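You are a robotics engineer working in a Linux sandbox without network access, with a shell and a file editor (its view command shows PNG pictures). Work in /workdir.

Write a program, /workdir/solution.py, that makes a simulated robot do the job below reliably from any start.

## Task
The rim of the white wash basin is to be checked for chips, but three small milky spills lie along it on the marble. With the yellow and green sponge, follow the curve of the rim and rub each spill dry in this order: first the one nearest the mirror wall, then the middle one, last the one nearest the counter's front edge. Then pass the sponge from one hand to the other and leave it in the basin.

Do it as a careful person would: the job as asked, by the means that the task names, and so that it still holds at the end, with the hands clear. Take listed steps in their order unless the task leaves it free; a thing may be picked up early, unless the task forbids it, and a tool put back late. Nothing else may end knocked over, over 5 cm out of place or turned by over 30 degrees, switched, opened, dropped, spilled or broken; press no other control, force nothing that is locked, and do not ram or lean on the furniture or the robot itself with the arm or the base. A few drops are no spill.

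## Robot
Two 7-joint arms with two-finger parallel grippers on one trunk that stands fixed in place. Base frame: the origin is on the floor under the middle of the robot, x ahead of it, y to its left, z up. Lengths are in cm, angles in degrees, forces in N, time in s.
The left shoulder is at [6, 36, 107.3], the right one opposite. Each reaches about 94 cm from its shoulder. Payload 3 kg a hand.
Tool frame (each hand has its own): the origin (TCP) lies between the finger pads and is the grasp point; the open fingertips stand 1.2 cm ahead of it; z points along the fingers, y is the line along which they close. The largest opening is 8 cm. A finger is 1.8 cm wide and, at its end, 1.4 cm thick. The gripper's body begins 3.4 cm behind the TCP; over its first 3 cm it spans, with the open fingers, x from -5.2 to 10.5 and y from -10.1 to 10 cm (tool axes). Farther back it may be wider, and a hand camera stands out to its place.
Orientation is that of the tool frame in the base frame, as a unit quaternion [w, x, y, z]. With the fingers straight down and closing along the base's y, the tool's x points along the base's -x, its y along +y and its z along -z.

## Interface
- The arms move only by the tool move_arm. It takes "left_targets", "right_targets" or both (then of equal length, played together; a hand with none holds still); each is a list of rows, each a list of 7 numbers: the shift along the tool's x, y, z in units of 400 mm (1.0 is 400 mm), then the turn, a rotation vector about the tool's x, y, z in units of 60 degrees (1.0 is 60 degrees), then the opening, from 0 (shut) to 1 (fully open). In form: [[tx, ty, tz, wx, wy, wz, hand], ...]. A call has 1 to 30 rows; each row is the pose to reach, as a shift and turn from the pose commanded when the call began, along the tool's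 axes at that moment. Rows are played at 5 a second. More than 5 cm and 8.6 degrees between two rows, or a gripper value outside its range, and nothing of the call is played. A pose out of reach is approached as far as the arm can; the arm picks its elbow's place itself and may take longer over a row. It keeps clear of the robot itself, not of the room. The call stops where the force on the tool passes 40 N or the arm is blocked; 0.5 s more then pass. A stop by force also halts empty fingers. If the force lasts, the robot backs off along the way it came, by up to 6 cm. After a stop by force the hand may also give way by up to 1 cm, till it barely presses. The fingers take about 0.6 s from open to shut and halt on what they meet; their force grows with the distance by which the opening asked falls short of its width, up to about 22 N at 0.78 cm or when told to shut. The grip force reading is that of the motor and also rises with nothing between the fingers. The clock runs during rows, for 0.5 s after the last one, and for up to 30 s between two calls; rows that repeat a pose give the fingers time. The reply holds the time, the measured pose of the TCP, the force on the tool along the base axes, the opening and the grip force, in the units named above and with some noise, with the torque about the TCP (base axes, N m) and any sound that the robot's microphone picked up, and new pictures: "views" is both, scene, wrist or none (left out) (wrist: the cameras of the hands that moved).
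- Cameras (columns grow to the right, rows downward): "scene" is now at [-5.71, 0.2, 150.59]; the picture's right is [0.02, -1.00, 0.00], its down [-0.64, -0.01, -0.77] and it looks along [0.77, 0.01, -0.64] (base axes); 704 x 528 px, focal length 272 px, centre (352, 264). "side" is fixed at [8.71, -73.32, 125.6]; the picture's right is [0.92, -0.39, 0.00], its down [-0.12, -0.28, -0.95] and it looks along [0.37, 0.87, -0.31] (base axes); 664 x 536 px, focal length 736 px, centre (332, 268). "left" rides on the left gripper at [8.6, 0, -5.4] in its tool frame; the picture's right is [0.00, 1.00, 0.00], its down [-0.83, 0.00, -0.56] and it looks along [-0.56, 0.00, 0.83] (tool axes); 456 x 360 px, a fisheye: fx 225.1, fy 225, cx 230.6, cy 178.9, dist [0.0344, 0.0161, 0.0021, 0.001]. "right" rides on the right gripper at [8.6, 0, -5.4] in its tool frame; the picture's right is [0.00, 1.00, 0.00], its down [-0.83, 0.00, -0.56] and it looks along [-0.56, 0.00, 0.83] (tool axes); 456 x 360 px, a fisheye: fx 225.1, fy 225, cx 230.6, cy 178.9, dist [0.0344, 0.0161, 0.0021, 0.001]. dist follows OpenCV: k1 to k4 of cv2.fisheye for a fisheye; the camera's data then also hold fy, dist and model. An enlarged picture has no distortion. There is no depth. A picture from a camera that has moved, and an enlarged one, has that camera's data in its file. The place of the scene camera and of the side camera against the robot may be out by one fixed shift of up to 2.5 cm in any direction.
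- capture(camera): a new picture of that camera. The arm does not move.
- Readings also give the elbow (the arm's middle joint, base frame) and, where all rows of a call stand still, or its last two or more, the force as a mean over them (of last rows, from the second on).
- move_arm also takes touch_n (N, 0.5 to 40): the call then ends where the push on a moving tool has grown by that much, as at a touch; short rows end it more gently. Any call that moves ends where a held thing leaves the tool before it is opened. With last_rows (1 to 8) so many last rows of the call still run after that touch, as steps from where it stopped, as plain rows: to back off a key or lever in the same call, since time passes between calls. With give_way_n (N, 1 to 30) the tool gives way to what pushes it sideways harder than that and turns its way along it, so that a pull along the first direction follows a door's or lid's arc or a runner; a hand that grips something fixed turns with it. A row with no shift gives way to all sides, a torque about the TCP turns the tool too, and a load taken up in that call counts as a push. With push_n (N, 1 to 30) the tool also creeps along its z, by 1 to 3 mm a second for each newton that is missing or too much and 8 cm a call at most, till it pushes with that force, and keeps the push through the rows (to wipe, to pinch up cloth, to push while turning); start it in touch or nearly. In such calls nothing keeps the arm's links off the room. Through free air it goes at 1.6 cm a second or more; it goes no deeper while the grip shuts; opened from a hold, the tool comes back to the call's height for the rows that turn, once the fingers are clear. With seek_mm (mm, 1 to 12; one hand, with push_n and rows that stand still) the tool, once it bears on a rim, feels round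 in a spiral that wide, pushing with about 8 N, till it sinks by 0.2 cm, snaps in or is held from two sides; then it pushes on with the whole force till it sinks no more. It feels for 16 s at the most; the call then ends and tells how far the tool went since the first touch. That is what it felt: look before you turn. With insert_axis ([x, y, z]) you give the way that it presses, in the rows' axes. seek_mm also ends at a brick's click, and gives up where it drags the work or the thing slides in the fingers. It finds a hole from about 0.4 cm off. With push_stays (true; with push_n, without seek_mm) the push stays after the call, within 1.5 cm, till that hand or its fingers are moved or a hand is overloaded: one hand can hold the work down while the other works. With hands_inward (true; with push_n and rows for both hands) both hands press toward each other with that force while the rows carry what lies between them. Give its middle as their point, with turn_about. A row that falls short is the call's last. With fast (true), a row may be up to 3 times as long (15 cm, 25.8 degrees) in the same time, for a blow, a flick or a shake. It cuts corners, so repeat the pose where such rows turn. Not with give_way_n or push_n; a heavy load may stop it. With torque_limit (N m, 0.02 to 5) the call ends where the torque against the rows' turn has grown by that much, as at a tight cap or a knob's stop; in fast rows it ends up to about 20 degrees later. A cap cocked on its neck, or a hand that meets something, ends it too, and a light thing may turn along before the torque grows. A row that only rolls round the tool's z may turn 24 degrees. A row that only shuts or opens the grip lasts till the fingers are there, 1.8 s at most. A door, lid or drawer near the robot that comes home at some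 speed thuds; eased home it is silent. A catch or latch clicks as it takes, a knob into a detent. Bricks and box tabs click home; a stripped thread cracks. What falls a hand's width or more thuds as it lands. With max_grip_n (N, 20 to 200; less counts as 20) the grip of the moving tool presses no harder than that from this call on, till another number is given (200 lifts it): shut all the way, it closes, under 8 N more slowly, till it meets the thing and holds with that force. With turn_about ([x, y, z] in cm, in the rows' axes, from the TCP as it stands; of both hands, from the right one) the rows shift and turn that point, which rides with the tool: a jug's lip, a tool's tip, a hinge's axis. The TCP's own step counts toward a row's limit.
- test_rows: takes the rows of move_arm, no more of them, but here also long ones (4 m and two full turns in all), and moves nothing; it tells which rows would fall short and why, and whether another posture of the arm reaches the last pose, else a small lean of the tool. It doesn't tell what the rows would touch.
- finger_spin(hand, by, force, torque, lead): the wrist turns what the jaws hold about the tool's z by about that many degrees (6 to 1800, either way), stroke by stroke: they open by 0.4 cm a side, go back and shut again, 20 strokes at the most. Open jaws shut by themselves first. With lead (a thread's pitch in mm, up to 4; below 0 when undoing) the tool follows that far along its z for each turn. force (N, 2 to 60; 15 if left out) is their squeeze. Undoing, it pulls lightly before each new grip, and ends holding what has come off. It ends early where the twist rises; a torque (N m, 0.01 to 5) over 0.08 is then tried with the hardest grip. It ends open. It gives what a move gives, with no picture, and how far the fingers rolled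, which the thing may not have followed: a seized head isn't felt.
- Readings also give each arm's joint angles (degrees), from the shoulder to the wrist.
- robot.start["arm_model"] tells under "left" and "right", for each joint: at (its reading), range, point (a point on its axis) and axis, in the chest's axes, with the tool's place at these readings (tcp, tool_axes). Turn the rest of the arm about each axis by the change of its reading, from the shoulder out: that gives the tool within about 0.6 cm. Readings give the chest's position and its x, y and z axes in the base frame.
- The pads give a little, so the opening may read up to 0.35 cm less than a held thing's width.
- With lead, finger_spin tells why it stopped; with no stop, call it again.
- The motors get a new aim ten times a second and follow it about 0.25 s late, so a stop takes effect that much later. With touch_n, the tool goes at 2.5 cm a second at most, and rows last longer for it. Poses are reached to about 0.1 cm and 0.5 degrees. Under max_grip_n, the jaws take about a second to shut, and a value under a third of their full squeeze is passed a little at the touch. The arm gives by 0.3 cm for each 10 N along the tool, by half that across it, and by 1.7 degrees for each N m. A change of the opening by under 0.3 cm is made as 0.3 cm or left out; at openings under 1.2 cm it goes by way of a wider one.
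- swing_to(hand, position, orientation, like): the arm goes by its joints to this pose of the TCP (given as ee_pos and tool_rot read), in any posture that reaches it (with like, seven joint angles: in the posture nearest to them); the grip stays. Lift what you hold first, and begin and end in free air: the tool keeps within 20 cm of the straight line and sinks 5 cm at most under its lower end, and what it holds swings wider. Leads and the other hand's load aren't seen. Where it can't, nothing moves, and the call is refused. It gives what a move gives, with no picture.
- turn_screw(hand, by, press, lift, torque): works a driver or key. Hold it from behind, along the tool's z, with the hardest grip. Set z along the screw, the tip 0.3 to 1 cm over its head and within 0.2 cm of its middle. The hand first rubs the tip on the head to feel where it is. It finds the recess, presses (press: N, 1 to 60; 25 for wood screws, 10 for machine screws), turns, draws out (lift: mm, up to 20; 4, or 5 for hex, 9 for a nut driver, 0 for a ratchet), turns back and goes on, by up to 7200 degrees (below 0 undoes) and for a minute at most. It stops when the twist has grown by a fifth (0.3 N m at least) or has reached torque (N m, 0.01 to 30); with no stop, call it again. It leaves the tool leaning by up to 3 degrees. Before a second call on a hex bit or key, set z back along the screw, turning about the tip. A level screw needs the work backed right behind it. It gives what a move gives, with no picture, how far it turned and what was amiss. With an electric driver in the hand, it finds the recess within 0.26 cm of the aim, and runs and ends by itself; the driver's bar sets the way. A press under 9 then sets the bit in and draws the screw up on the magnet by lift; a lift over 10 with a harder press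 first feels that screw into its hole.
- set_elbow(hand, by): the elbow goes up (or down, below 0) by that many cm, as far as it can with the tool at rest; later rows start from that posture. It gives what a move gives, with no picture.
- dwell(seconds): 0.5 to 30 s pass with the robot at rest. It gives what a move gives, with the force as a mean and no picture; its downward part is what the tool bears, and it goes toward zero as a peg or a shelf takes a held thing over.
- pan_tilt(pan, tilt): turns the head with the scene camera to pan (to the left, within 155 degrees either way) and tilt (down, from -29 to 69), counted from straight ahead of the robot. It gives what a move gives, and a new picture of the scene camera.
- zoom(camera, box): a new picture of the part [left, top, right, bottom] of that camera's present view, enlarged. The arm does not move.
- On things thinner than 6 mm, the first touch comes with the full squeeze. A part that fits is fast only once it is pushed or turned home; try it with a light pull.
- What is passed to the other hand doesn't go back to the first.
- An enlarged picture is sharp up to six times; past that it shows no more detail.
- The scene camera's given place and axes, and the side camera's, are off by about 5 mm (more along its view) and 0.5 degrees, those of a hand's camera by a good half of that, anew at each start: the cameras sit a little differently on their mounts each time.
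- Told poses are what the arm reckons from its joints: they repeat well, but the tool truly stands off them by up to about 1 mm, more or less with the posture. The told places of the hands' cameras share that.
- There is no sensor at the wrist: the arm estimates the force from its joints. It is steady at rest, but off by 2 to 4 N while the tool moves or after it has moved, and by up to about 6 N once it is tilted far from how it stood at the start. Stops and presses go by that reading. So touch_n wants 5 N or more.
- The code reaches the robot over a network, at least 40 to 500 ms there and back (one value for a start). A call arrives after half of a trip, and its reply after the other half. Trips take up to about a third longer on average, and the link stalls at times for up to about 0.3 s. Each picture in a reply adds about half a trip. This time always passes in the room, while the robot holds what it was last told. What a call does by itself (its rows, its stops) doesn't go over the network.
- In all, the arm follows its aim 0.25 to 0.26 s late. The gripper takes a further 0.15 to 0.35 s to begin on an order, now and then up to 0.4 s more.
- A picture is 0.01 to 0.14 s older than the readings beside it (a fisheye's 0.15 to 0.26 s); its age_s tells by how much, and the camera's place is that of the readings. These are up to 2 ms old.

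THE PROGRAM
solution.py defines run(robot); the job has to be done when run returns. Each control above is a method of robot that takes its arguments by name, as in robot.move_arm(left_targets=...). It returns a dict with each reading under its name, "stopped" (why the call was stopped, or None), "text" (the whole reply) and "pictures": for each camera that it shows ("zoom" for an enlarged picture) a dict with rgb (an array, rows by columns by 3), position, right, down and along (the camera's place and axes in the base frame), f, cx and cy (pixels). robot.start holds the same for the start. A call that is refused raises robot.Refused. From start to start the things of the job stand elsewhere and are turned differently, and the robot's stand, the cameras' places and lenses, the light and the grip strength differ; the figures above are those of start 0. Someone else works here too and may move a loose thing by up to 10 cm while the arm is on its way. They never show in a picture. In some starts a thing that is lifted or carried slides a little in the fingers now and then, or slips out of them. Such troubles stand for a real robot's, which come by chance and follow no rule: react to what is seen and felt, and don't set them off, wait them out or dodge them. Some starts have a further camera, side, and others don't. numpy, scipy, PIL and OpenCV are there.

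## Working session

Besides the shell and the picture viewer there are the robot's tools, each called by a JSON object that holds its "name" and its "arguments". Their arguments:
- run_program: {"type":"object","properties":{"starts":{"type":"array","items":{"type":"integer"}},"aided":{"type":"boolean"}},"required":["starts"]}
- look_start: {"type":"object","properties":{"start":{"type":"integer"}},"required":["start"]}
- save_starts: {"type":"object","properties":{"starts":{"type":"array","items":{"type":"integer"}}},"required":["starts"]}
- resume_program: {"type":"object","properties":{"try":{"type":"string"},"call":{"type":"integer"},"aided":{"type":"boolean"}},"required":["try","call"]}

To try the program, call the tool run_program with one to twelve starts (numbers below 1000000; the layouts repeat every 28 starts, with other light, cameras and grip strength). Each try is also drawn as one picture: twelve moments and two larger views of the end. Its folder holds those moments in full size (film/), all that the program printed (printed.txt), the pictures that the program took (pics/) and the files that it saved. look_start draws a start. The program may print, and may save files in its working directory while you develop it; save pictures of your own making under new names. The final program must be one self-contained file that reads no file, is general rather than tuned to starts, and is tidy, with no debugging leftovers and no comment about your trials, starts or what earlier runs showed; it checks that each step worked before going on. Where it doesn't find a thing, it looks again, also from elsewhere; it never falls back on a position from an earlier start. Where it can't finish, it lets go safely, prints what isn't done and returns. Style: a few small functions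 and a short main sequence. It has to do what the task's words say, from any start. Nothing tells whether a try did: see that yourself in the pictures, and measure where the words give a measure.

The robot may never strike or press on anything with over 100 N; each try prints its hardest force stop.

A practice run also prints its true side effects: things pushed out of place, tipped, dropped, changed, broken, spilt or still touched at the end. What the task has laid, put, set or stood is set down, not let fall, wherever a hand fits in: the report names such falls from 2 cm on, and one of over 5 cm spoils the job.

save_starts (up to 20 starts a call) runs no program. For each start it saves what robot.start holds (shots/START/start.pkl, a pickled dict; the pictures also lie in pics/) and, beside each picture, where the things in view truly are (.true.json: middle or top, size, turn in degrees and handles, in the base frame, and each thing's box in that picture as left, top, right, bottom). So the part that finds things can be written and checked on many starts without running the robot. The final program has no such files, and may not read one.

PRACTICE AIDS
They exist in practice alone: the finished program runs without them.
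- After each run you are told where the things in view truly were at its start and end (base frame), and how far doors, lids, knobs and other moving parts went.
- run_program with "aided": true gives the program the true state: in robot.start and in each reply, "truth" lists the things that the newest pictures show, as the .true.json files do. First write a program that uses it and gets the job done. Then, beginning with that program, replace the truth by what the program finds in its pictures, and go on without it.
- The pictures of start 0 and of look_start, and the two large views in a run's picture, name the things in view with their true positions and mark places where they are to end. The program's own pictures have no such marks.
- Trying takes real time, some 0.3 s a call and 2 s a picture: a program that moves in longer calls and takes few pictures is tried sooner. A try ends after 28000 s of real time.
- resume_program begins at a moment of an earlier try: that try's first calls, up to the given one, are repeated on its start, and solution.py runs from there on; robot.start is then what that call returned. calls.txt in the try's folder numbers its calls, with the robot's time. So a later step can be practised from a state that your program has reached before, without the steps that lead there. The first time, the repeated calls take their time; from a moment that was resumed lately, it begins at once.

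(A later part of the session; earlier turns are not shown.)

```bash
cd /workdir && cat dev/hooks.py && cat dev/show.py dev/rel.py dev/t.py
```

```text
# ---- dev logging
import json as _json, sys as _sys, time as _time
np.set_printoptions(precision=2, suppress=True, linewidth=220)
class _Spy:
    def __init__(s, robot):
        s._r = robot; s.start = robot.start; s.Refused = robot.Refused; s.n = 0; s.f = open('spy.txt', 'w')
    def __getattr__(s, name):
        fn = getattr(s._r, name)
        def call(**kw):
            s.n += 1
            fr = _sys._getframe(1); names = []; rig = None
            while fr and fr.f_code.co_name != 'run':
                names.append(fr.f_code.co_name); rig = rig or fr.f_locals.get('self'); fr = fr.f_back
            tag = '/'.join(n for n in names[::-1] if n not in ('play', '<lambda>'))
            try: r = fn(**kw)
            except Exception as e:
                s.f.write(f'{s.n} {tag} REFUSED {e}\n'); s.f.flush(); raise
            opts = {k: v for k, v in kw.items() if not k.endswith('_targets') and k not in ('position', 'orientation', 'like', 'hand')}
            line = f'{s.n} t={r.get("time_s")} {tag} {opts or ""}'
            for h in ('left', 'right'):
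                if h + '_targets' in kw and name == 'move_arm' or kw.get('hand') == h:
                    ax = Rotation.from_quat(np.roll(r[h + '_tool_rot'], -1)).as_matrix()
                    p, a = rig.from_base(r[h + '_ee_pos'], ax)
                    line += f' {h[0].upper()} n={len(kw.get(h + "_targets", []))} p={p} yaw={heading(-a[:, 0]):.0f} F={r[h + "_contact_force"]} o={r[h + "_opening"]} g={r[h + "_finger_force"]} J={np.round(r[h + "_joint angles"]).astype(int)} el={rig.from_base(r[h + "_elbow"], ax)[0].round()}'
            if r.get('stopped'): line += ' STOP ' + r["stopped"].replace('stopped in ', '').replace('the force on the tool changed by as much as was asked', 'touch').split('; the commanded')[0]
            ex = ' | '.join(l.strip() for l in r.get('text', '').split('\n') if l.strip() and not l.strip().startswith(('time_s', 'left_', 'right_', 'chest', 'head pan', 'left joints', 'right joints')))
            if r.get('stopped'): ex = ex.replace(r['stopped'], '')
            if ex.strip(' |') and name != 'capture': line += ' >> ' + ex[:200]
            for t in r.get('truth', []):
                if t['name'] == 'sponge':
                    c = np.array(t['corners']); e = max([c[1] - c[0], c[2] - c[1]], key=np.linalg.norm) @ rig.axes
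                    line += f' TRUE {rig.from_base(t["centre"], np.eye(3))[0]} yaw {(heading(e) + 90) % 180 - 90:.0f} top {t["top_z"] - rig.origin[2]:.1f}'
            if name != 'dwell': s.f.write(line + '\n'); s.f.flush()
            return r
        return call
_run = run
_print = print
def run(robot):
    global print
    spy = _Spy(robot)
    def print(*a):
        _print(*a, file=spy.f); spy.f.flush()
        if str(a[0]).startswith(('Not', 'The', 'Done')): _print(*a)
    _run(spy)

def counter_height2(pairs):
    grid = GRID[::3, ::3]
    def match(height):
        pair = pairs[0]
        both = np.minimum(*[view.plan("marble", height, grid) for view in pair]) > 0.9
        return np.corrcoef([view.plan("grain", height, grid)[both] for view in pair])[0, 1]
    return max(np.arange(-2, 2, 0.1), key=match)
import sys,re,glob
for d in sorted(glob.glob(f'/workdir/runs/{sys.argv[1]}*')):
    print('==',d.split('/')[-1])
    for l in open(d+'/spy.txt'):
        l=l.rstrip()
        if len(sys.argv)>2 and not re.search(sys.argv[2],l): continue
        l=re.sub(r' el=\[.*?\]','',l); l=re.sub(r"\{'camera': '(\w+)'\}",r'\1',l); l=l.replace('t=None ','')
        if len(sys.argv)<4: l=re.sub(r' J=\[.*?\]','',l)
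        print(re.sub(r' +',' ',l)[:300])
import sys,re,glob,numpy as np
for d in sorted(glob.glob(f'/workdir/runs/{sys.argv[1]}*')):
    out=[]; last=None
    for l in open(d+'/spy.txt'):
        m=re.search(r'^(\d+) t=(\S+) (\S+) .*?([LR]) n=\d+ p=\[(.*?)\].*? o=(\S+) g=(\S+).*TRUE \[(.*?)\]',l)
        if not m: continue
        p=np.array(m[5].split(),float); t=np.array(m[8].split(),float); g=float(m[7])
        if g>2 or 'STOP' in l and 'touch' not in l:
            e=t-p; v=np.array([np.hypot(*e[:2]),e[2]])
            if last is None or np.abs(v-last).max()>.25 or 'left the' in l: out.append(f'{m[1]}:{m[3].split("/")[0][:4]}{m[4]}({v[0]:.1f},{v[1]:.1f})o{m[6]}g{g}'+('!' if 'left the' in l else '')); last=v
    print(d.split('/')[-1],' '.join(out))
import sys,time; sys.path.insert(0,'/workdir/dev')
import geo; from room import room
import core; from core import *
np.set_printoptions(precision=2,suppress=True,linewidth=200)
core.print=lambda *a:None
class Fake: pass
for s in range(40):
    d,T=geo.load(s); o,R,a=room(T); r=Fake(); r.start=d
    rig=Rig(r); V={c:View(rig,d['pictures'][c],c) for c in ('left','right','scene')}
    rig.shift_frame([50,0,116]); t=time.time()
    h=counter_height([(V['left'],V['right'])]) if s<6 else None; t1=time.time()-t
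    rig.shift_frame([0,0,89.5-116]); out=f'{s} h {h and round(h+116,2)} {t1:.1f}s'
    for c in ('scene','right','left'):
        b=find_basin(V[c])
        out+=f' | {c} '+('-' if b is None else f'{b[0][:2]+[50,0]-o} {(b[1]-np.degrees(a)+180)%360-180:.1f} {b[2]}')
    sp=find_sponge(V['left'])
    c=np.array(T['sponge']['corners'])[:,:2]; e=max([c[1]-c[0],c[2]-c[1]],key=np.linalg.norm)
    out+=' | sp '+('-' if sp is None else f"{sp.centre+[50,0]-T['sponge']['centre'][:2]} {(sp.yaw-heading(e)+90)%180-90:.1f}")
    print(out)
```

```bash
cd /workdir && python3 dev/rel.py 014; python3 dev/show.py 014 'residue|sponge\?|floor|counter' | cut -c1-140
```

```text
014_start1013 31:fetcL(0.4,-0.9)o3.38g10.0 32:fetcL(0.4,-1.2)o3.35g9.4 35:wipeL(0.4,-0.8)o3.38g9.8 38:wipeL(0.4,-1.2)o3.35g8.6 45:wipeL(0.3,-0.8)o3.38g10.0 47:wipeL(0.4,-1.2)o3.35g8.7 52:wipeL(0.4,-1.0)o3.38g9.1 54:wipeL(0.3,-0.7)o3.38g9.6 56:wipeL(0.4,-1.3)o3.35g8.9 65:passL(1.4,0.3)o3.35g8.4 75:passR(0.3,-2.6)o3.38g6.6 82:put_R(2.7,0.1)o3.41g8.0 87:put_R(2.7,0.5)o3.41g8.1
014_start1024 31:fetcL(0.1,-0.8)o3.43g9.8 33:fetcL(0.1,-1.1)o3.42g9.0 35:wipeL(0.1,-0.7)o3.43g9.4 38:wipeL(0.1,-1.0)o3.42g8.6 43:wipeL(0.1,-0.7)o3.43g9.5 47:wipeL(0.2,-1.0)o3.42g8.8 52:wipeL(0.1,-0.7)o3.43g9.7 56:wipeL(0.2,-1.0)o3.42g8.7 62:passL(1.0,-0.1)o3.42g8.7 72:passR(0.3,-3.2)o3.35g6.2 79:put_R(3.6,-1.1)o3.38g7.6 84:put_R(3.6,-0.3)o3.38g7.4
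014_start1025 31:fetcL(0.0,-0.8)o3.38g9.1 33:fetcL(0.1,-1.1)o3.38g8.8 35:wipeL(0.1,-0.8)o3.38g9.5 36:wipeL(0.1,-0.5)o3.4g9.9 38:wipeL(0.1,-1.0)o3.38g8.9 44:wipeL(0.0,-0.7)o3.4g9.7 45:wipeL(0.0,-0.4)o3.4g10.6 47:wipeL(0.1,-1.0)o3.38g9.2 53:wipeL(0.1,-0.6)o3.4g9.7 56:wipeL(0.1,-1.0)o3.38g8.9 62:passL(1.1,-0.0)o3.38g9.3 72:passR(0.2,-3.0)o3.36g6.7 79:put_R(3.2,-0.5)o3.4g7.9 84:put_R(3.3,-0.1)o3.4g7.8
014_start1026 31:fetcL(0.3,-0.8)o3.43g8.7 33:fetcL(0.3,-1.1)o3.4g8.7 35:wipeL(0.3,-0.7)o3.43g9.4 38:wipeL(0.4,-1.0)o3.43g9.0 43:wipeL(0.3,-0.7)o3.43g9.5 47:wipeL(0.3,-1.0)o3.43g8.8 53:wipeL(0.3,-0.6)o3.43g9.3 56:wipeL(0.3,-1.0)o3.43g9.2 62:passL(1.1,-0.3)o3.4g8.7 72:passR(0.2,-3.3)o3.38g6.8 79:put_R(3.5,-0.6)o3.35g7.6 83:put_R(3.5,-0.1)o3.35g7.6
014_start1027 31:fetcL(0.0,-0.8)o3.17g10.9! 33:fetcL(0.1,-1.1)o3.15g10.2 37:wipeL(0.2,-0.5)o3.17g10.9 39:wipeL(0.0,-1.1)o3.15g10.5 44:wipeL(0.1,-0.8)o3.17g10.9 46:wipeL(0.3,-0.4)o3.17g10.9 48:wipeL(0.0,-1.0)o3.17g10.2 53:wipeL(0.1,-0.7)o3.17g10.8 55:wipeL(0.2,-0.4)o3.17g11.3 57:wipeL(0.1,-1.0)o3.15g10.3 63:passL(1.1,-0.1)o3.15g10.4 73:passR(0.1,-3.3)o3.38g6.5! 81:put_R(3.4,-0.6)o3.33g7.6 86:put_R(3.3,0.0)o3.33g8.0
014_start1028 31:fetcL(0.1,-0.7)o3.48g9.1 32:fetcL(0.1,-1.1)o3.44g8.3 35:wipeL(0.1,-0.6)o3.48g9.0 36:wipeL(0.1,-0.4)o3.48g9.3 38:wipeL(0.0,-0.9)o3.44g8.4 43:wipeL(0.1,-0.6)o3.48g9.4 45:wipeL(0.3,-0.3)o3.48g9.6 47:wipeL(0.0,-1.0)o3.44g8.8 52:wipeL(0.1,-0.7)o3.48g9.0 54:wipeL(0.2,-0.3)o3.48g9.2 56:wipeL(0.1,-1.0)o3.44g9.0 62:passL(1.1,-0.0)o3.44g8.5 72:passR(0.1,-3.0)o3.4g6.7 79:put_R(3.1,-0.5)o3.44g8.5 84:put_R(3.2,-0.0)o3.44g7.4
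014_start1030 31:fetcL(0.4,-0.8)o3.49g9.1 32:fetcL(0.3,-1.1)o3.47g8.6 35:wipeL(0.3,-0.7)o3.51g9.2 38:wipeL(0.3,-1.1)o3.47g8.8 44:wipeL(0.4,-0.8)o3.49g9.2 47:wipeL(0.4,-1.1)o3.47g8.7 52:wipeL(0.3,-0.8)o3.49g9.6 54:wipeL(0.4,-0.5)o3.51g9.1 56:wipeL(0.3,-1.1)o3.47g8.6 62:passL(1.1,-0.4)o3.47g8.5 72:passR(0.3,-3.4)o3.4g6.1 79:put_R(3.4,-0.9)o3.46g7.7 84:put_R(3.5,-0.2)o3.47g7.6
014_start1034 41:fetcL(0.1,-0.8)o3.34g9.9 43:fetcL(0.1,-1.1)o3.34g9.7 45:wipeL(0.1,-0.7)o3.34g9.6 46:wipeL(0.2,-0.4)o3.34g10.6 48:wipeL(0.1,-1.0)o3.34g9.4 54:wipeL(0.2,-0.7)o3.34g9.6 57:wipeL(0.0,-1.0)o3.34g9.2 62:wipeL(0.1,-0.7)o3.34g10.2 66:wipeL(0.1,-1.0)o3.34g9.6 72:passL(1.2,-0.1)o3.31g9.6 82:passR(0.1,-3.1)o3.19g7.6! 90:put_R(3.4,-0.5)o3.31g8.0 95:put_R(3.4,0.0)o3.31g8.6
014_start1035 41:fetcL(0.4,-0.9)o3.18g10.5! 43:fetcL(0.4,-1.2)o3.18g9.6 46:wipeL(0.4,-0.8)o3.18g10.7 49:wipeL(0.3,-1.2)o3.18g9.7 54:wipeL(0.3,-0.8)o3.18g10.4 56:wipeL(0.2,-0.5)o3.18g10.9 58:wipeL(0.4,-1.1)o3.18g9.9 63:wipeL(0.4,-0.9)o3.18g10.7 67:wipeL(0.3,-1.1)o3.18g10.1 73:passL(1.3,0.2)o3.15g9.7 83:passR(0.1,-2.7)o2.55g13.0! 91:put_R(3.0,-0.5)o3.3g9.1 96:put_R(2.8,0.0)o3.3g8.3
== 014_start1013
sponge? [-4.66 44.89] [9.02 6.16] 11 54.04000000000001
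sponge? [-4.78 45.08] [9.12 6.38] 12 55.92000000000001
counter [62.47 24.96 89.57]
38 t=51.6 wipe/residue/rise/move L n=2 p=[ 8.49 27.67 5.85] yaw=-20 F=[0.5, -2.1, 0.1] o=3.35 g=8.6 TRUE [ 8.06 27.77 4.63] yaw -21 top 6.4
39 t=52.9 wipe/residue/move L n=3 p=[14.17 25.49 11. ] yaw=-20 F=[-0.5, -1.6, 1.0] o=3.35 g=9.5 TRUE [13.75 25.59 9.73] yaw -20 top 11.6
41 wipe/residue/look left TRUE [13.89 25.6 9.73] yaw -20 top 11.6
residue 0.0
47 t=68.2 wipe/residue/rise/move L n=2 p=[-5.67 28.39 5.88] yaw=15 F=[0.5, -2.0, 1.7] o=3.35 g=8.7 TRUE [-6.09 28.28 4.63] yaw 15 top 6.4
48 t=69.4 wipe/residue/move L n=3 p=[ 0.23 30. 11.02] yaw=16 F=[-1.0, -0.9, 1.9] o=3.35 g=8.8 TRUE [-0.17 29.92 9.73] yaw 16 top 11.6
50 wipe/residue/look left TRUE [-0.17 29.92 9.63] yaw 16 top 11.5
residue 0.0
56 t=85.2 wipe/residue/rise/move L n=2 p=[-16.37 20.43 5.91] yaw=40 F=[0.1, 0.1, 1.9] o=3.35 g=8.9 TRUE [-16.72 20.21 4.63] yaw 40 top 6.5
57 t=86.3 wipe/residue/move L n=3 p=[-11.62 24.21 10.94] yaw=40 F=[-0.2, -1.5, 2.3] o=3.35 g=8.9 TRUE [-11.97 23.95 9.63] yaw 40 top 11.5
59 wipe/residue/look left TRUE [-11.9 24.02 9.63] yaw 40 top 11.5
residue 1.3200000000000003
60 t=88.5 wipe/residue/move L n=2 p=[-14.28 27.23 11.04] yaw=40 F=[1.6, -0.7, 0.4] o=3.35 g=8.9 TRUE [-14.56 27.03 9.73] yaw 40 top 11.6
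62 wipe/residue/look left TRUE [-14.56 27.03 9.73] yaw 40 top 11.6
residue 0.0
floor -14.539999999999988
== 014_start1024
sponge? [-2.32 42.16] [9.25 6.02] 105 54.680000000000014
sponge? [-2.14 42.36] [9.12 6.31] 104 56.28000000000001
counter [ 56.16 -21.43 89.51]
38 t=58.0 wipe/residue/rise/move L n=2 p=[ 8.13 27.56 5.8 ] yaw=-20 F=[0.6, 1.2, -0.1] o=3.42 g=8.6 TRUE [ 8.23 27.52 4.79] yaw -20 top 6.6
39 t=59.3 wipe/residue/move L n=3 p=[13.86 25.43 10.97] yaw=-20 F=[1.0, -0.8, 0.4] o=3.42 g=8.8 TRUE [13.98 25.45 9.89] yaw -20 top 11.7
41 wipe/residue/look left TRUE [13.98 25.45 9.89] yaw -20 top 11.7
residue 0.0
47 t=76.1 wipe/residue/rise/move L n=2 p=[-5.94 27.98 5.83] yaw=16 F=[0.2, 0.2, -1.8] o=3.42 g=8.8 TRUE [-5.78 28.01 4.79] yaw 16 top 6.6
48 t=77.4 wipe/residue/move L n=3 p=[ 0. 29.79 10.98] yaw=16 F=[1.1, -1.8, -1.0] o=3.42 g=8.7 TRUE [ 0.08 29.84 9.89] yaw 17 top 11.8
50 wipe/residue/look left TRUE [ 0.18 29.75 9.89] yaw 16 top 11.8
residue 0.0
56 t=94.3 wipe/residue/rise/move L n=2 p=[-16.73 20.06 5.8 ] yaw=40 F=[-1.0, 0.1, -1.4] o=3.42 g=8.7 TRUE [-16.61 20.17 4.79] yaw 40 top 6.6
57 t=95.6 wipe/residue/move L n=3 p=[-12.07 23.87 11.03] yaw=40 F=[1.6, 0.0, -0.2] o=3.42 g=9.1 TRUE [-11.99 23.97 9.99] yaw 41 top 11.8
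59 wipe/residue/look left TRUE [-11.99 23.97 9.89] yaw 40 top 11.8
residue 0.0
floor -13.779999999999987
== 014_start1025
sponge? [-5.19 43.32] [9.22 6.1 ] 139 54.56000000000001
sponge? [-5.3 43.48] [8.91 6.15] 140 53.80000000000001
counter [ 51.49 -21.37 89.58]
38 t=52.2 wipe/residue/rise/move L n=2 p=[ 7.93 27.44 5.68] yaw=-20 F=[0.0, -0.8, -2.5] o=3.38 g=8.9 TRUE [ 7.81 27.38 4.72] yaw -20 top 6.4
39 t=53.4 wipe/residue/move L n=3 p=[13.78 25.23 11. ] yaw=-20 F=[-2.1, -1.0, -2.0] o=3.38 g=9.2 TRUE [13.77 25.13 9.92] yaw -20 top 11.7
41 wipe/residue/look left TRUE [13.67 25.23 9.92] yaw -20 top 11.7
residue 0.0
47 t=68.8 wipe/residue/rise/move L n=2 p=[-5.91 27.92 5.83] yaw=16 F=[-2.6, -0.1, -1.3] o=3.38 g=9.2 TRUE [-6. 27.93 4.82] yaw 16 top 6.5
48 t=70.0 wipe/residue/move L n=3 p=[-0.01 29.69 10.97] yaw=16 F=[-0.7, -0.8, -0.9] o=3.38 g=9.1 TRUE [-0.05 29.68 9.82] yaw 16 top 11.6
50 wipe/residue/look left TRUE [-0.15 29.68 9.82] yaw 17 top 11.6
residue 0.0
56 t=86.2 wipe/residue/rise/move L n=2 p=[-16.78 19.93 5.74] yaw=40 F=[-1.2, -0.5, -1.1] o=3.38 g=8.9 TRUE [-16.9 19.95 4.72] yaw 40 top 6.4
57 t=87.4 wipe/residue/move L n=3 p=[-11.93 23.85 11.08] yaw=40 F=[-1.1, -1.1, -0.2] o=3.38 g=8.5 TRUE [-12. 23.87 10.02] yaw 40 top 11.8
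59 wipe/residue/look left TRUE [-12. 23.87 9.92] yaw 40 top 11.7
residue 0.0
floor -14.069999999999991
== 014_start1026
sponge? [-6.64 49.02] [9.21 6.08] 153 54.04000000000001
sponge? [-6.78 49.04] [9.12 6.35] 153 56.92000000000001
counter [ 56.21 -26.44 89.53]
38 t=51.4 wipe/residue/rise/move L n=2 p=[ 8.05 27.46 5.77] yaw=-20 F=[-0.9, -1.9, -0.2] o=3.43 g=9.0 TRUE [ 8.35 27.25 4.77] yaw -20 top 6.
39 t=52.6 wipe/residue/move L n=3 p=[13.87 25.47 11.01] yaw=-20 F=[-2.5, -1.0, -0.6] o=3.4 g=8.5 TRUE [14.1 25.28 9.97] yaw -19 top 11.8
41 wipe/residue/look left TRUE [14.1 25.28 9.97] yaw -19 top 11.8
residue 0.0
47 t=68.6 wipe/residue/rise/move L n=2 p=[-6.12 27.99 5.77] yaw=16 F=[-0.2, 0.4, 1.1] o=3.43 g=8.8 TRUE [-5.87 28.01 4.77] yaw 17 top 6.6
48 t=69.8 wipe/residue/move L n=3 p=[-0.27 29.85 11.08] yaw=17 F=[-1.7, -0.5, 0.8] o=3.4 g=8.5 TRUE [-0.02 29.85 9.97] yaw 18 top 11.9
50 wipe/residue/look left TRUE [-0.02 29.85 9.97] yaw 18 top 11.9
residue 0.0
56 t=85.8 wipe/residue/rise/move L n=2 p=[-16.93 19.94 5.74] yaw=40 F=[0.8, -1.5, -0.4] o=3.43 g=9.2 TRUE [-16.69 20.05 4.77] yaw 42 top 6.6
57 t=87.0 wipe/residue/move L n=3 p=[-12.21 23.83 11.01] yaw=40 F=[-1.2, -0.7, 0.4] o=3.4 g=8.7 TRUE [-11.98 23.96 9.97] yaw 42 top 11.8
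59 wipe/residue/look left TRUE [-11.98 23.96 9.87] yaw 42 top 11.8
residue 0.0
floor -14.049999999999997
== 014_start1027
sponge? [-4.98 43.71] [9.09 6.3 ] 36 56.000000000000014
sponge? [-5.08 43.79] [8.9 6.25] 36 54.28000000000001
counter [ 56.56 -21.24 89.57]
39 t=68.7 wipe/residue/rise/move L n=2 p=[ 7.92 27.36 5.7 ] yaw=-20 F=[1.7, -0.2, -0.8] o=3.15 g=10.5 TRUE [ 7.93 27.36 4.63] yaw -20 top 6.
40 t=70.3 wipe/residue/move L n=3 p=[13.76 25.21 11.07] yaw=-20 F=[0.6, -0.8, 0.2] o=3.15 g=9.6 TRUE [13.79 25.21 9.93] yaw -21 top 11.8
42 wipe/residue/look left TRUE [13.79 25.21 9.83] yaw -21 top 11.7
residue 0.0
48 t=89.1 wipe/residue/rise/move L n=2 p=[-6.02 27.83 5.71] yaw=16 F=[0.2, -1.0, -0.5] o=3.17 g=10.2 TRUE [-5.99 27.79 4.73] yaw 17 top 6.4
49 t=90.7 wipe/residue/move L n=3 p=[-0.03 29.64 10.98] yaw=16 F=[0.2, -0.9, -0.9] o=3.15 g=10.5 TRUE [-0.03 29.65 9.83] yaw 16 top 11.7
51 wipe/residue/look left TRUE [-0.03 29.65 9.83] yaw 16 top 11.7
residue 0.0
57 t=109.9 wipe/residue/rise/move L n=2 p=[-16.86 19.76 5.65] yaw=40 F=[0.4, -0.8, -1.5] o=3.15 g=10.3 TRUE [-16.78 19.81 4.63] yaw 40 top 6
58 t=111.5 wipe/residue/move L n=3 p=[-12.11 23.68 11.12] yaw=40 F=[1.0, -1.1, -1.5] o=3.15 g=9.6 TRUE [-12.08 23.73 9.93] yaw 40 top 11.8
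60 wipe/residue/look left TRUE [-12.08 23.73 9.93] yaw 40 top 11.8
residue 0.0
floor -14.17999999999999
== 014_start1028
sponge? [-4.55 39.14] [9. 6.3] 30 55.28000000000001
sponge? [-4.54 39.24] [9.08 6.25] 30 55.000000000000014
counter [ 61.08 -26.26 89.48]
38 t=58.2 wipe/residue/rise/move L n=2 p=[ 7.75 27.49 5.75] yaw=-20 F=[1.2, 0.1, -1.3] o=3.44 g=8.4 TRUE [ 7.72 27.49 4.82] yaw -20 top 6.5
39 t=59.7 wipe/residue/move L n=3 p=[13.57 25.37 10.98] yaw=-20 F=[0.9, 0.4, -0.1] o=3.44 g=8.8 TRUE [13.61 25.33 10.02] yaw -20 top 11.8
41 wipe/residue/look left TRUE [13.61 25.33 9.92] yaw -20 top 11.8
residue 0.0
47 t=76.8 wipe/residue/rise/move L n=2 p=[-6.22 27.79 5.7 ] yaw=17 F=[1.4, 0.3, -0.7] o=3.44 g=8.8 TRUE [-6.2 27.83 4.72] yaw 18 top 6.5
48 t=78.1 wipe/residue/move L n=3 p=[-0.34 29.64 11.04] yaw=17 F=[-0.1, -0.6, -0.9] o=3.44 g=8.6 TRUE [-0.27 29.67 10.02] yaw 17 top 11.8
50 wipe/residue/look left TRUE [-0.37 29.67 10.02] yaw 17 top 11.8
residue 0.0
56 t=95.6 wipe/residue/rise/move L n=2 p=[-16.89 19.66 5.7 ] yaw=40 F=[1.1, -0.5, -0.9] o=3.44 g=9.0 TRUE [-16.89 19.8 4.72] yaw 40 top 6.4
57 t=96.9 wipe/residue/move L n=3 p=[-12.18 23.65 10.99] yaw=40 F=[0.0, -0.7, -1.0] o=3.44 g=8.4 TRUE [-12.14 23.69 9.92] yaw 40 top 11.8
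59 wipe/residue/look left TRUE [-12.14 23.69 9.92] yaw 39 top 11.7
residue 0.0
floor -14.040000000000006
== 014_start1030
sponge? [-11.49 44.96] [9.25 6.31] 10 54.84000000000001
sponge? [-11.53 44.85] [8.94 6.2 ] 11 53.76000000000001
counter [ 60.83 -26.49 89.57]
38 t=64.1 wipe/residue/rise/move L n=2 p=[ 7.94 27.54 5.74] yaw=-20 F=[0.2, -0.1, 0.3] o=3.47 g=8.8 TRUE [ 8.26 27.44 4.63] yaw -20 top 6.4
39 t=66.0 wipe/residue/move L n=3 p=[13.55 25.39 10.96] yaw=-20 F=[-1.0, -1.1, 0.0] o=3.47 g=8.5 TRUE [13.86 25.27 9.83] yaw -19 top 11.6
41 wipe/residue/look left TRUE [13.86 25.27 9.93] yaw -19 top 11.7
residue 0.0
47 t=84.4 wipe/residue/rise/move L n=2 p=[-6.2 27.95 5.81] yaw=17 F=[-0.1, -1.9, -0.9] o=3.47 g=8.7 TRUE [-5.87 28.07 4.73] yaw 18 top 6.5
48 t=85.9 wipe/residue/move L n=3 p=[-0.36 29.7 11.06] yaw=17 F=[-1.2, -1.8, -0.2] o=3.47 g=8.5 TRUE [-0.04 29.81 9.93] yaw 18 top 11.7
50 wipe/residue/look left TRUE [-0.04 29.81 9.93] yaw 18 top 11.8
residue 0.0
56 t=104.8 wipe/residue/rise/move L n=2 p=[-17.09 19.59 5.8 ] yaw=40 F=[1.0, -2.6, -2.1] o=3.47 g=8.6 TRUE [-16.85 19.82 4.73] yaw 41 top 6.
57 t=106.6 wipe/residue/move L n=3 p=[-12.23 23.66 11. ] yaw=40 F=[-0.9, -4.0, 1.2] o=3.47 g=8.4 TRUE [-12.01 23.92 9.83] yaw 41 top 11.7
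59 wipe/residue/look left TRUE [-12.01 23.92 9.83] yaw 41 top 11.7
residue 0.0
floor -13.940000000000001
== 014_start1034
sponge? [ 4.93 48.14] [8.85 6.16] 35 53.20000000000001
sponge? [-2.48 48.3 ] [8.98 6.24] 35 54.44000000000001
sponge? [-2.49 48.35] [9.03 6.31] 35 55.76000000000001
counter [ 56.02 -26.25 89.52]
48 t=80.3 wipe/residue/rise/move L n=2 p=[ 7.85 27.54 5.78] yaw=-20 F=[-0.5, -1.4, -0.5] o=3.34 g=9.4 TRUE [ 7.89 27.45 4.78] yaw -20 top 6.
49 t=81.7 wipe/residue/move L n=3 p=[13.7 25.43 10.89] yaw=-20 F=[0.0, -0.3, 0.0] o=3.34 g=9.5 TRUE [13.77 25.37 9.78] yaw -21 top 11.7
51 wipe/residue/look left TRUE [13.77 25.27 9.88] yaw -20 top 11.7
residue 0.0
57 t=98.6 wipe/residue/rise/move L n=2 p=[-6.06 27.98 5.83] yaw=16 F=[0.6, 0.5, 0.7] o=3.34 g=9.2 TRUE [-6.04 27.95 4.78] yaw 16 top 6.6
58 t=100.0 wipe/residue/move L n=3 p=[-0.18 29.81 10.93] yaw=17 F=[-0.6, -0.5, 0.1] o=3.34 g=9.1 TRUE [-0.1 29.77 9.78] yaw 16 top 11.7
60 wipe/residue/look left TRUE [-0.1 29.77 9.88] yaw 17 top 11.7
residue 0.0
66 t=117.7 wipe/residue/rise/move L n=2 p=[-16.92 19.84 5.8 ] yaw=40 F=[0.8, 0.1, 0.0] o=3.34 g=9.6 TRUE [-16.85 19.85 4.78] yaw 40 top 6.6
67 t=119.1 wipe/residue/move L n=3 p=[-12.17 23.74 11.04] yaw=40 F=[-1.2, -0.6, -0.5] o=3.34 g=9.0 TRUE [-12.09 23.73 9.88] yaw 40 top 11.8
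69 wipe/residue/look left TRUE [-12.09 23.73 9.88] yaw 40 top 11.8
residue 0.0
floor -14.119999999999987
== 014_start1035
sponge? [ 7.17 39.39] [9.04 6.32] 24 54.64000000000001
sponge? [-2.86 39.31] [9.12 6.38] 24 56.48000000000001
sponge? [-2.76 39.67] [9.37 6.46] 24 59.000000000000014
counter [ 56.47 -26.78 89.56]
49 t=74.1 wipe/residue/rise/move L n=2 p=[ 8.19 27.71 5.92] yaw=-20 F=[-0.4, -0.5, 0.5] o=3.18 g=9.7 TRUE [ 7.86 27.81 4.74] yaw -20 top 6.6
50 t=75.5 wipe/residue/move L n=3 p=[13.91 25.57 10.92] yaw=-20 F=[-0.6, -0.2, 1.2] o=3.15 g=10.4 TRUE [13.62 25.67 9.74] yaw -21 top 11.6
52 wipe/residue/look left TRUE [13.62 25.67 9.74] yaw -21 top 11.6
residue 0.0
58 t=91.3 wipe/residue/rise/move L n=2 p=[-6. 28.29 5.94] yaw=16 F=[-1.5, -0.7, 0.4] o=3.18 g=9.9 TRUE [-6.36 28.21 4.84] yaw 16 top 6.6
59 t=92.5 wipe/residue/move L n=3 p=[-0.11 29.99 10.96] yaw=16 F=[0.9, 0.0, -2.6] o=3.15 g=9.8 TRUE [-0.4 29.88 9.74] yaw 16 top 11.6
61 wipe/residue/look left TRUE [-0.4 29.88 9.74] yaw 16 top 11.6
residue 0.0
67 t=108.8 wipe/residue/rise/move L n=2 p=[-17.02 20.17 5.85] yaw=40 F=[0.0, -1.0, 0.3] o=3.18 g=10.1 TRUE [-17.23 20. 4.74] yaw 40 top 6.5
68 t=110.0 wipe/residue/move L n=3 p=[-12.22 24.01 11.05] yaw=40 F=[-1.6, -1.5, 1.6] o=3.15 g=9.9 TRUE [-12.44 23.84 9.84] yaw 40 top 11.7
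70 wipe/residue/look left TRUE [-12.44 23.84 9.84] yaw 40 top 11.7
residue 0.0
floor -14.200000000000003
```

```bash
cd /workdir && python3 dev/show.py 014_start1027 | cut -c1-230
```

```text
== 014_start1027
2 survey/look right TRUE [52.5 22.8 91.1] yaw 34 top 92.7
3 t=3.7 survey/move R n=4 p=[ 36.59 -13.58 119.8 ] yaw=0 F=[1.1, 0.5, -0.1] o=8.01 g=0.0 TRUE [52.5 22.8 91.1] yaw 34 top 92.7
5 survey/look right TRUE [52.5 22.8 91.1] yaw 34 top 92.7
7 survey/look left TRUE [52.5 22.8 91.1] yaw 34 top 92.7
8 t=9.6 survey/move L n=4 p=[ 46.55 23.25 119.39] yaw=0 F=[-0.3, -0.6, -0.5] o=8.01 g=0.0 TRUE [52.5 22.8 91.1] yaw 34 top 92.7
10 survey/look left TRUE [52.5 22.8 91.1] yaw 34 top 92.7
11 t=14.5 survey/move R n=9 p=[ 39.98 -37.97 119.81] yaw=0 F=[0.0, 3.1, -1.1] o=8.01 g=0.0 TRUE [52.5 22.8 91.1] yaw 34 top 92.7
13 survey/look scene TRUE [ 2.5 22.8 1.72] yaw 34 top 3.3
scene frame [ 57.21 -19.26 89.38] -2.1131744384765665 [17.39 22.32]
14 t=20.5 survey/move L n=9 p=[-7.03 17.99 33.06] yaw=0 F=[-0.1, 0.5, -0.8] o=8.01 g=0.1 TRUE [-6.26 41.85 1.72] yaw 36 top 3.3
16 survey/look left TRUE [-6.26 41.85 1.72] yaw 36 top 3.3
17 t=24.9 survey/move L n=7 p=[-6.96 35.96 29.99] yaw=-0 F=[1.0, -0.3, 0.5] o=8.01 g=0.1 TRUE [-6.26 41.85 1.72] yaw 36 top 3.3
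19 survey/look left TRUE [-6.26 41.85 1.72] yaw 36 top 3.3
AB height 89.28
hand frame [ 56.56 -21.24 89.38] -1.4992090463638308 [17.65 22.12]
spills [(array([ 8.1, 27.2], dtype=float32), 24.200000000000006), (array([-5.9, 27.9], dtype=float32), 22.000000000000004), (array([-16.7, 19.9], dtype=float32), 26.800000000000004)]
20 t=29.1 fetch/grip L n=3 p=[-5.97 38.01 29.98] yaw=-1 F=[1.1, -0.5, 0.3] o=8.01 g=0.1 TRUE [-5.21 43.92 1.72] yaw 36 top 3.3
21 t=30.2 fetch/rise/move L n=1 p=[-5.97 38.01 29.98] yaw=-1 F=[1.2, -0.7, 0.5] o=8.01 g=0.0 TRUE [-5.21 43.92 1.72] yaw 36 top 3.3
22 t=31.5 fetch/move L n=1 p=[-6.96 36.04 29.95] yaw=-0 F=[-0.4, -1.0, -0.1] o=8.01 g=0.1 TRUE [-5.21 43.92 1.72] yaw 36 top 3.3
24 fetch/look left TRUE [-5.21 43.92 1.72] yaw 36 top 3.3
sponge? [-4.98 43.71] [9.09 6.3 ] 36 56.000000000000014
25 t=37.0 fetch/move L n=12 p=[-5.07 43.77 11.11] yaw=36 F=[-0.6, -0.6, -1.0] o=8.01 g=0.0 TRUE [-5.21 43.92 1.72] yaw 36 top 3.3
27 fetch/look left TRUE [-5.21 43.92 1.72] yaw 36 top 3.3
sponge? [-5.08 43.79] [8.9 6.25] 36 54.28000000000001
28 t=40.6 fetch/move L n=2 p=[-5.05 43.8 5.47] yaw=36 F=[-0.2, -0.8, -0.7] o=8.01 g=0.0 TRUE [-5.21 43.92 1.72] yaw 36 top 3.3
29 t=46.3 fetch/feel_down/move {'touch_n': 6} L n=30 p=[-5.06 43.75 1.39] yaw=36 F=[1.0, -0.5, 0.7] o=8.01 g=0.0 STOP row 24 (left hand): touch TRUE [-5.21 43.92 1.72] yaw 36 top 3.3
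counter [ 56.56 -21.24 89.57]
30 t=47.5 fetch/move L n=1 p=[-5.15 43.78 2.37] yaw=36 F=[-0.1, 0.0, 0.2] o=8.01 g=0.0 TRUE [-5.21 43.92 1.53] yaw 36 top 3.1
31 t=49.4 fetch/grip L n=3 p=[-5.11 43.84 2.41] yaw=36 F=[0.5, 0.5, 2.3] o=3.17 g=10.9 STOP row 1 (left hand): the held thing left the tool TRUE [-5.11 43.82 1.63] yaw 36 top 3.2
32 t=50.9 fetch/grip L n=3 p=[-5.12 43.83 2.49] yaw=36 F=[0.7, 0.5, 1.6] o=3.17 g=10.8 TRUE [-5.11 43.82 1.63] yaw 36 top 3.2
33 t=52.0 fetch/rise/move L n=1 p=[-5.13 43.84 4.9 ] yaw=36 F=[0.5, -0.9, -1.4] o=3.15 g=10.2 TRUE [-5.11 43.92 3.83] yaw 36 top 5.5
34 t=53.5 fetch/move L n=3 p=[-2.93 35.94 5.02] yaw=36 F=[-0.1, 0.0, -0.3] o=3.15 g=10.1 TRUE [-2.9 35.98 3.83] yaw 36 top 5.7
35 t=56.6 wipe/move L n=11 p=[ 8.06 27.26 3.95] yaw=-20 F=[0.0, -0.4, -0.9] o=3.15 g=9.9 TRUE [ 8.13 27.26 2.83] yaw -21 top 4.6
36 t=58.8 wipe/feel_down/move {'touch_n': 6} L n=6 p=[ 8.08 27.2 2.52] yaw=-20 F=[0.5, -1.5, 2.3] o=3.17 g=10.7 STOP row 6 (left hand): touch TRUE [ 8.13 27.16 1.63] yaw -21 top 3.2
37 t=65.8 wipe/rub/move {'push_n': 6} L n=30 p=[ 7.17 27.54 1.99] yaw=-20 F=[2.8, -1.1, 6.2] o=3.17 g=10.9 TRUE [ 7.33 27.44 1.53] yaw -20 top 3.3
38 t=67.3 wipe/rub/move {'push_n': 6} L n=3 p=[ 7.91 27.37 2.04] yaw=-20 F=[-2.5, -0.1, 5.5] o=3.17 g=11.0 TRUE [ 7.83 27.36 1.53] yaw -19 top 3.2
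39 t=68.7 wipe/residue/rise/move L n=2 p=[ 7.92 27.36 5.7 ] yaw=-20 F=[1.7, -0.2, -0.8] o=3.15 g=10.5 TRUE [ 7.93 27.36 4.63] yaw -20 top 6.4
40 t=70.3 wipe/residue/move L n=3 p=[13.76 25.21 11.07] yaw=-20 F=[0.6, -0.8, 0.2] o=3.15 g=9.6 TRUE [13.79 25.21 9.93] yaw -21 top 11.8
42 wipe/residue/look left TRUE [13.79 25.21 9.83] yaw -21 top 11.7
residue 0.0
43 t=74.2 wipe/move L n=4 p=[ 8.08 27.17 4.05] yaw=-20 F=[0.5, 0.1, -0.9] o=3.15 g=10.3 TRUE [ 8.13 27.16 2.83] yaw -21 top 4.7
44 t=76.4 wipe/feel_down/move {'touch_n': 6} L n=6 p=[ 8.19 27.12 2.38] yaw=-20 F=[1.6, 0.1, 0.5] o=3.17 g=10.9 STOP row 6 (left hand): touch TRUE [ 8.24 27.07 1.63] yaw -20 top 3.2
45 t=79.5 wipe/move {'push_n': 4} L n=11 p=[-5.82 27.97 2.12] yaw=16 F=[3.1, 0.3, 3.7] o=3.17 g=11.0 TRUE [-5.69 28. 1.53] yaw 16 top 3.2
46 t=86.5 wipe/rub/move {'push_n': 6} L n=30 p=[-8. 27.14 1.97] yaw=17 F=[4.2, 0.5, 5.5] o=3.17 g=10.9 TRUE [-7.77 27.25 1.53] yaw 17 top 3.3
47 t=87.8 wipe/rub/move {'push_n': 6} L n=2 p=[-6.18 27.69 1.97] yaw=16 F=[-3.0, -0.3, 4.9] o=3.17 g=11.2 TRUE [-6.19 27.69 1.53] yaw 15 top 3.2
48 t=89.1 wipe/residue/rise/move L n=2 p=[-6.02 27.83 5.71] yaw=16 F=[0.2, -1.0, -0.5] o=3.17 g=10.2 TRUE [-5.99 27.79 4.73] yaw 17 top 6.4
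49 t=90.7 wipe/residue/move L n=3 p=[-0.03 29.64 10.98] yaw=16 F=[0.2, -0.9, -0.9] o=3.15 g=10.5 TRUE [-0.03 29.65 9.83] yaw 16 top 11.7
51 wipe/residue/look left TRUE [-0.03 29.65 9.83] yaw 16 top 11.7
residue 0.0
52 t=94.5 wipe/move L n=4 p=[-5.89 27.85 4.07] yaw=16 F=[0.6, -1.3, -0.1] o=3.15 g=9.9 TRUE [-5.79 27.9 2.93] yaw 16 top 4.8
53 t=96.7 wipe/feel_down/move {'touch_n': 6} L n=6 p=[-5.8 27.8 2.34] yaw=16 F=[0.5, 0.0, 1.4] o=3.17 g=10.8 STOP row 6 (left hand): touch TRUE [-5.69 27.8 1.63] yaw 17 top 3.2
54 t=99.7 wipe/move {'push_n': 4} L n=10 p=[-16.64 20.03 2.13] yaw=40 F=[1.9, 2.4, 4.1] o=3.17 g=11.3 TRUE [-16.49 20.22 1.53] yaw 39 top 3.3
55 t=106.6 wipe/rub/move {'push_n': 6} L n=30 p=[-15.66 20.74 1.92] yaw=40 F=[3.0, 1.3, 6.5] o=3.17 g=11.3 TRUE [-15.51 20.84 1.53] yaw 41 top 3.3
56 t=108.6 wipe/rub/move {'push_n': 6} L n=5 p=[-16.94 19.58 2.02] yaw=40 F=[-1.2, -2.7, 5.2] o=3.17 g=10.8 TRUE [-16.98 19.6 1.53] yaw 39 top 3.2
57 t=109.9 wipe/residue/rise/move L n=2 p=[-16.86 19.76 5.65] yaw=40 F=[0.4, -0.8, -1.5] o=3.15 g=10.3 TRUE [-16.78 19.81 4.63] yaw 40 top 6.3
58 t=111.5 wipe/residue/move L n=3 p=[-12.11 23.68 11.12] yaw=40 F=[1.0, -1.1, -1.5] o=3.15 g=9.6 TRUE [-12.08 23.73 9.93] yaw 40 top 11.8
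60 wipe/residue/look left TRUE [-12.08 23.73 9.93] yaw 40 top 11.8
residue 0.0
61 t=115.4 pass_over/move L n=4 p=[-11.95 24.91 13.04] yaw=20 F=[-0.3, -0.4, -1.4] o=3.15 g=10.0 TRUE [-11.92 24.94 11.83] yaw 20 top 13.7
62 t=116.7 pass_over/raise_elbow {'by': 20} L n=0 p=[-11.97 24.92 13. ] yaw=20 F=[0.3, 0.2, -1.8] o=3.15 g=10.2 >> left hand out of reach, approached as far as the arm can: row 1 TRUE [-11.92 24.94 11.83] yaw 20 top 13.7
63 t=121.5 pass_over/move L n=19 p=[-11.96 24.98 14.96] yaw=-88 F=[2.6, -0.9, 0.5] o=3.15 g=10.4 TRUE [-11.89 23.84 14.83] yaw -81 top 19.8
65 pass_over/look left TRUE [-11.99 23.84 14.83] yaw -83 top 19.7
66 t=127.3 pass_over/move R n=14 p=[-19.45 3.71 25.81] yaw=82 F=[0.2, 1.7, -0.2] o=8.01 g=0.0 TRUE [-11.99 23.84 14.83] yaw -83 top 19.7
67 t=132.2 pass_over/move R n=20 p=[-11.73 16.76 17.68] yaw=-180 F=[-4.0, 3.8, 0.7] o=8.01 g=0.1 TRUE [-11.99 23.84 14.83] yaw -83 top 19.7
69 pass_over/look right TRUE [-11.99 23.84 14.83] yaw -83 top 19.7
71 pass_over/look scene TRUE [-11.99 23.84 14.83] yaw -83 top 19.7
72 t=138.7 pass_over/move R n=7 p=[-12.04 23.7 17.81] yaw=-180 F=[-4.5, 4.3, 0.0] o=8.01 g=0.0 TRUE [-11.99 23.84 14.83] yaw -83 top 19.7
73 t=141.2 pass_over/grip R n=3 p=[-12.01 23.7 17.91] yaw=-180 F=[-4.0, 4.3, 0.9] o=3.38 g=6.5 STOP row 3 (right hand): the held thing left the tool TRUE [-11.99 23.84 14.63] yaw 2 top 19.5
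74 t=142.7 pass_over/grip R n=3 p=[-12. 23.7 17.93] yaw=-180 F=[-4.1, 4.3, 1.0] o=3.3 g=6.6 TRUE [-11.99 23.84 14.63] yaw 2 top 19.5
75 t=144.8 pass_over/grip L n=3 p=[-12.04 24.97 14.95] yaw=-44 F=[2.7, -1.1, 0.9] o=8.01 g=0.1 TRUE [-11.99 24.14 14.43] yaw 2 top 19.2
76 t=146.6 pass_over/move L n=4 p=[-12.15 30.93 14.98] yaw=-180 F=[2.9, -2.3, 0.7] o=8.01 g=0.1 TRUE [-11.99 24.14 14.43] yaw 2 top 19.2
78 pass_over/look left TRUE [-11.99 24.14 14.33] yaw 2 top 19.2
79 t=150.5 pass_over/move L n=5 p=[-12.25 35.01 27.04] yaw=-180 F=[2.8, -0.9, 0.3] o=8.01 g=0.1 TRUE [-11.99 24.14 14.33] yaw 2 top 19.2
80 t=153.8 pass_over/swing L n=0 p=[-3.95 52.02 32.01] yaw=0 F=[0.0, -1.5, 0.2] o=8.01 g=0.0 TRUE [-11.99 24.14 14.33] yaw 2 top 19.2
81 t=160.7 put_down/move R n=30 p=[-12.05 22.17 6.4 ] yaw=172 F=[-1.2, 2.2, 0.8] o=3.33 g=7.6 TRUE [-8.73 21.72 5.83] yaw 1 top 8.1
82 t=161.8 put_down/move R n=1 p=[-11.92 21.92 5.97] yaw=177 F=[-0.3, 3.1, 2.3] o=3.33 g=7.6 TRUE [-8.53 21.83 5.33] yaw 7 top 7.7
84 put_down/look right TRUE [-8.63 21.82 5.43] yaw 7 top 7.7
85 t=167.0 put_down/move R n=11 p=[-4.42 6.19 -7.89] yaw=177 F=[1.0, 0.2, -0.5] o=3.33 g=7.7 TRUE [-1.12 6.11 -8.47] yaw -9 top -6.2
86 t=170.8 put_down/feel_down/move {'touch_n': 6} R n=25 p=[ -4.45 6.3 -14.18] yaw=177 F=[0.6, 1.7, 1.3] o=3.33 g=8.0 STOP row 15 (right hand): touch TRUE [ -1.12 6.11 -14.17] yaw 7 top -12.3
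floor -14.17999999999999
87 t=173.0 put_down/grip R n=3 p=[ -4.4 6. -14.14] yaw=177 F=[1.4, -3.9, 1.2] o=7.23 g=0.1 TRUE [ -1.12 6.11 -14.17] yaw -1 top -12.6
88 t=174.4 put_down/rise/move R n=2 p=[ -4.46 6.29 -10.22] yaw=177 F=[-0.1, 0.4, -2.2] o=7.33 g=0.1 TRUE [ -1.12 6.11 -14.17] yaw -1 top -12.6
89 t=176.7 put_down/move R n=6 p=[-7.88 6.93 4. ] yaw=177 F=[-0.3, 0.8, -0.4] o=7.33 g=0.1 TRUE [ -1.12 6.11 -14.17] yaw -1 top -12.6
91 put_down/look right TRUE [ -1.12 6.11 -14.17] yaw -1 top -12.6
92 t=181.5 put_down/move R n=9 p=[-17.97 10.08 25.06] yaw=177 F=[1.2, 1.4, -1.9] o=7.33 g=0.0 TRUE [ -1.12 6.11 -14.17] yaw -1 top -12.6
94 put_down/look right TRUE [ -1.12 6.11 -14.17] yaw -1 top -12.6
96 put_down/look scene TRUE [ -1.12 6.11 -14.17] yaw -1 top -12.6
```

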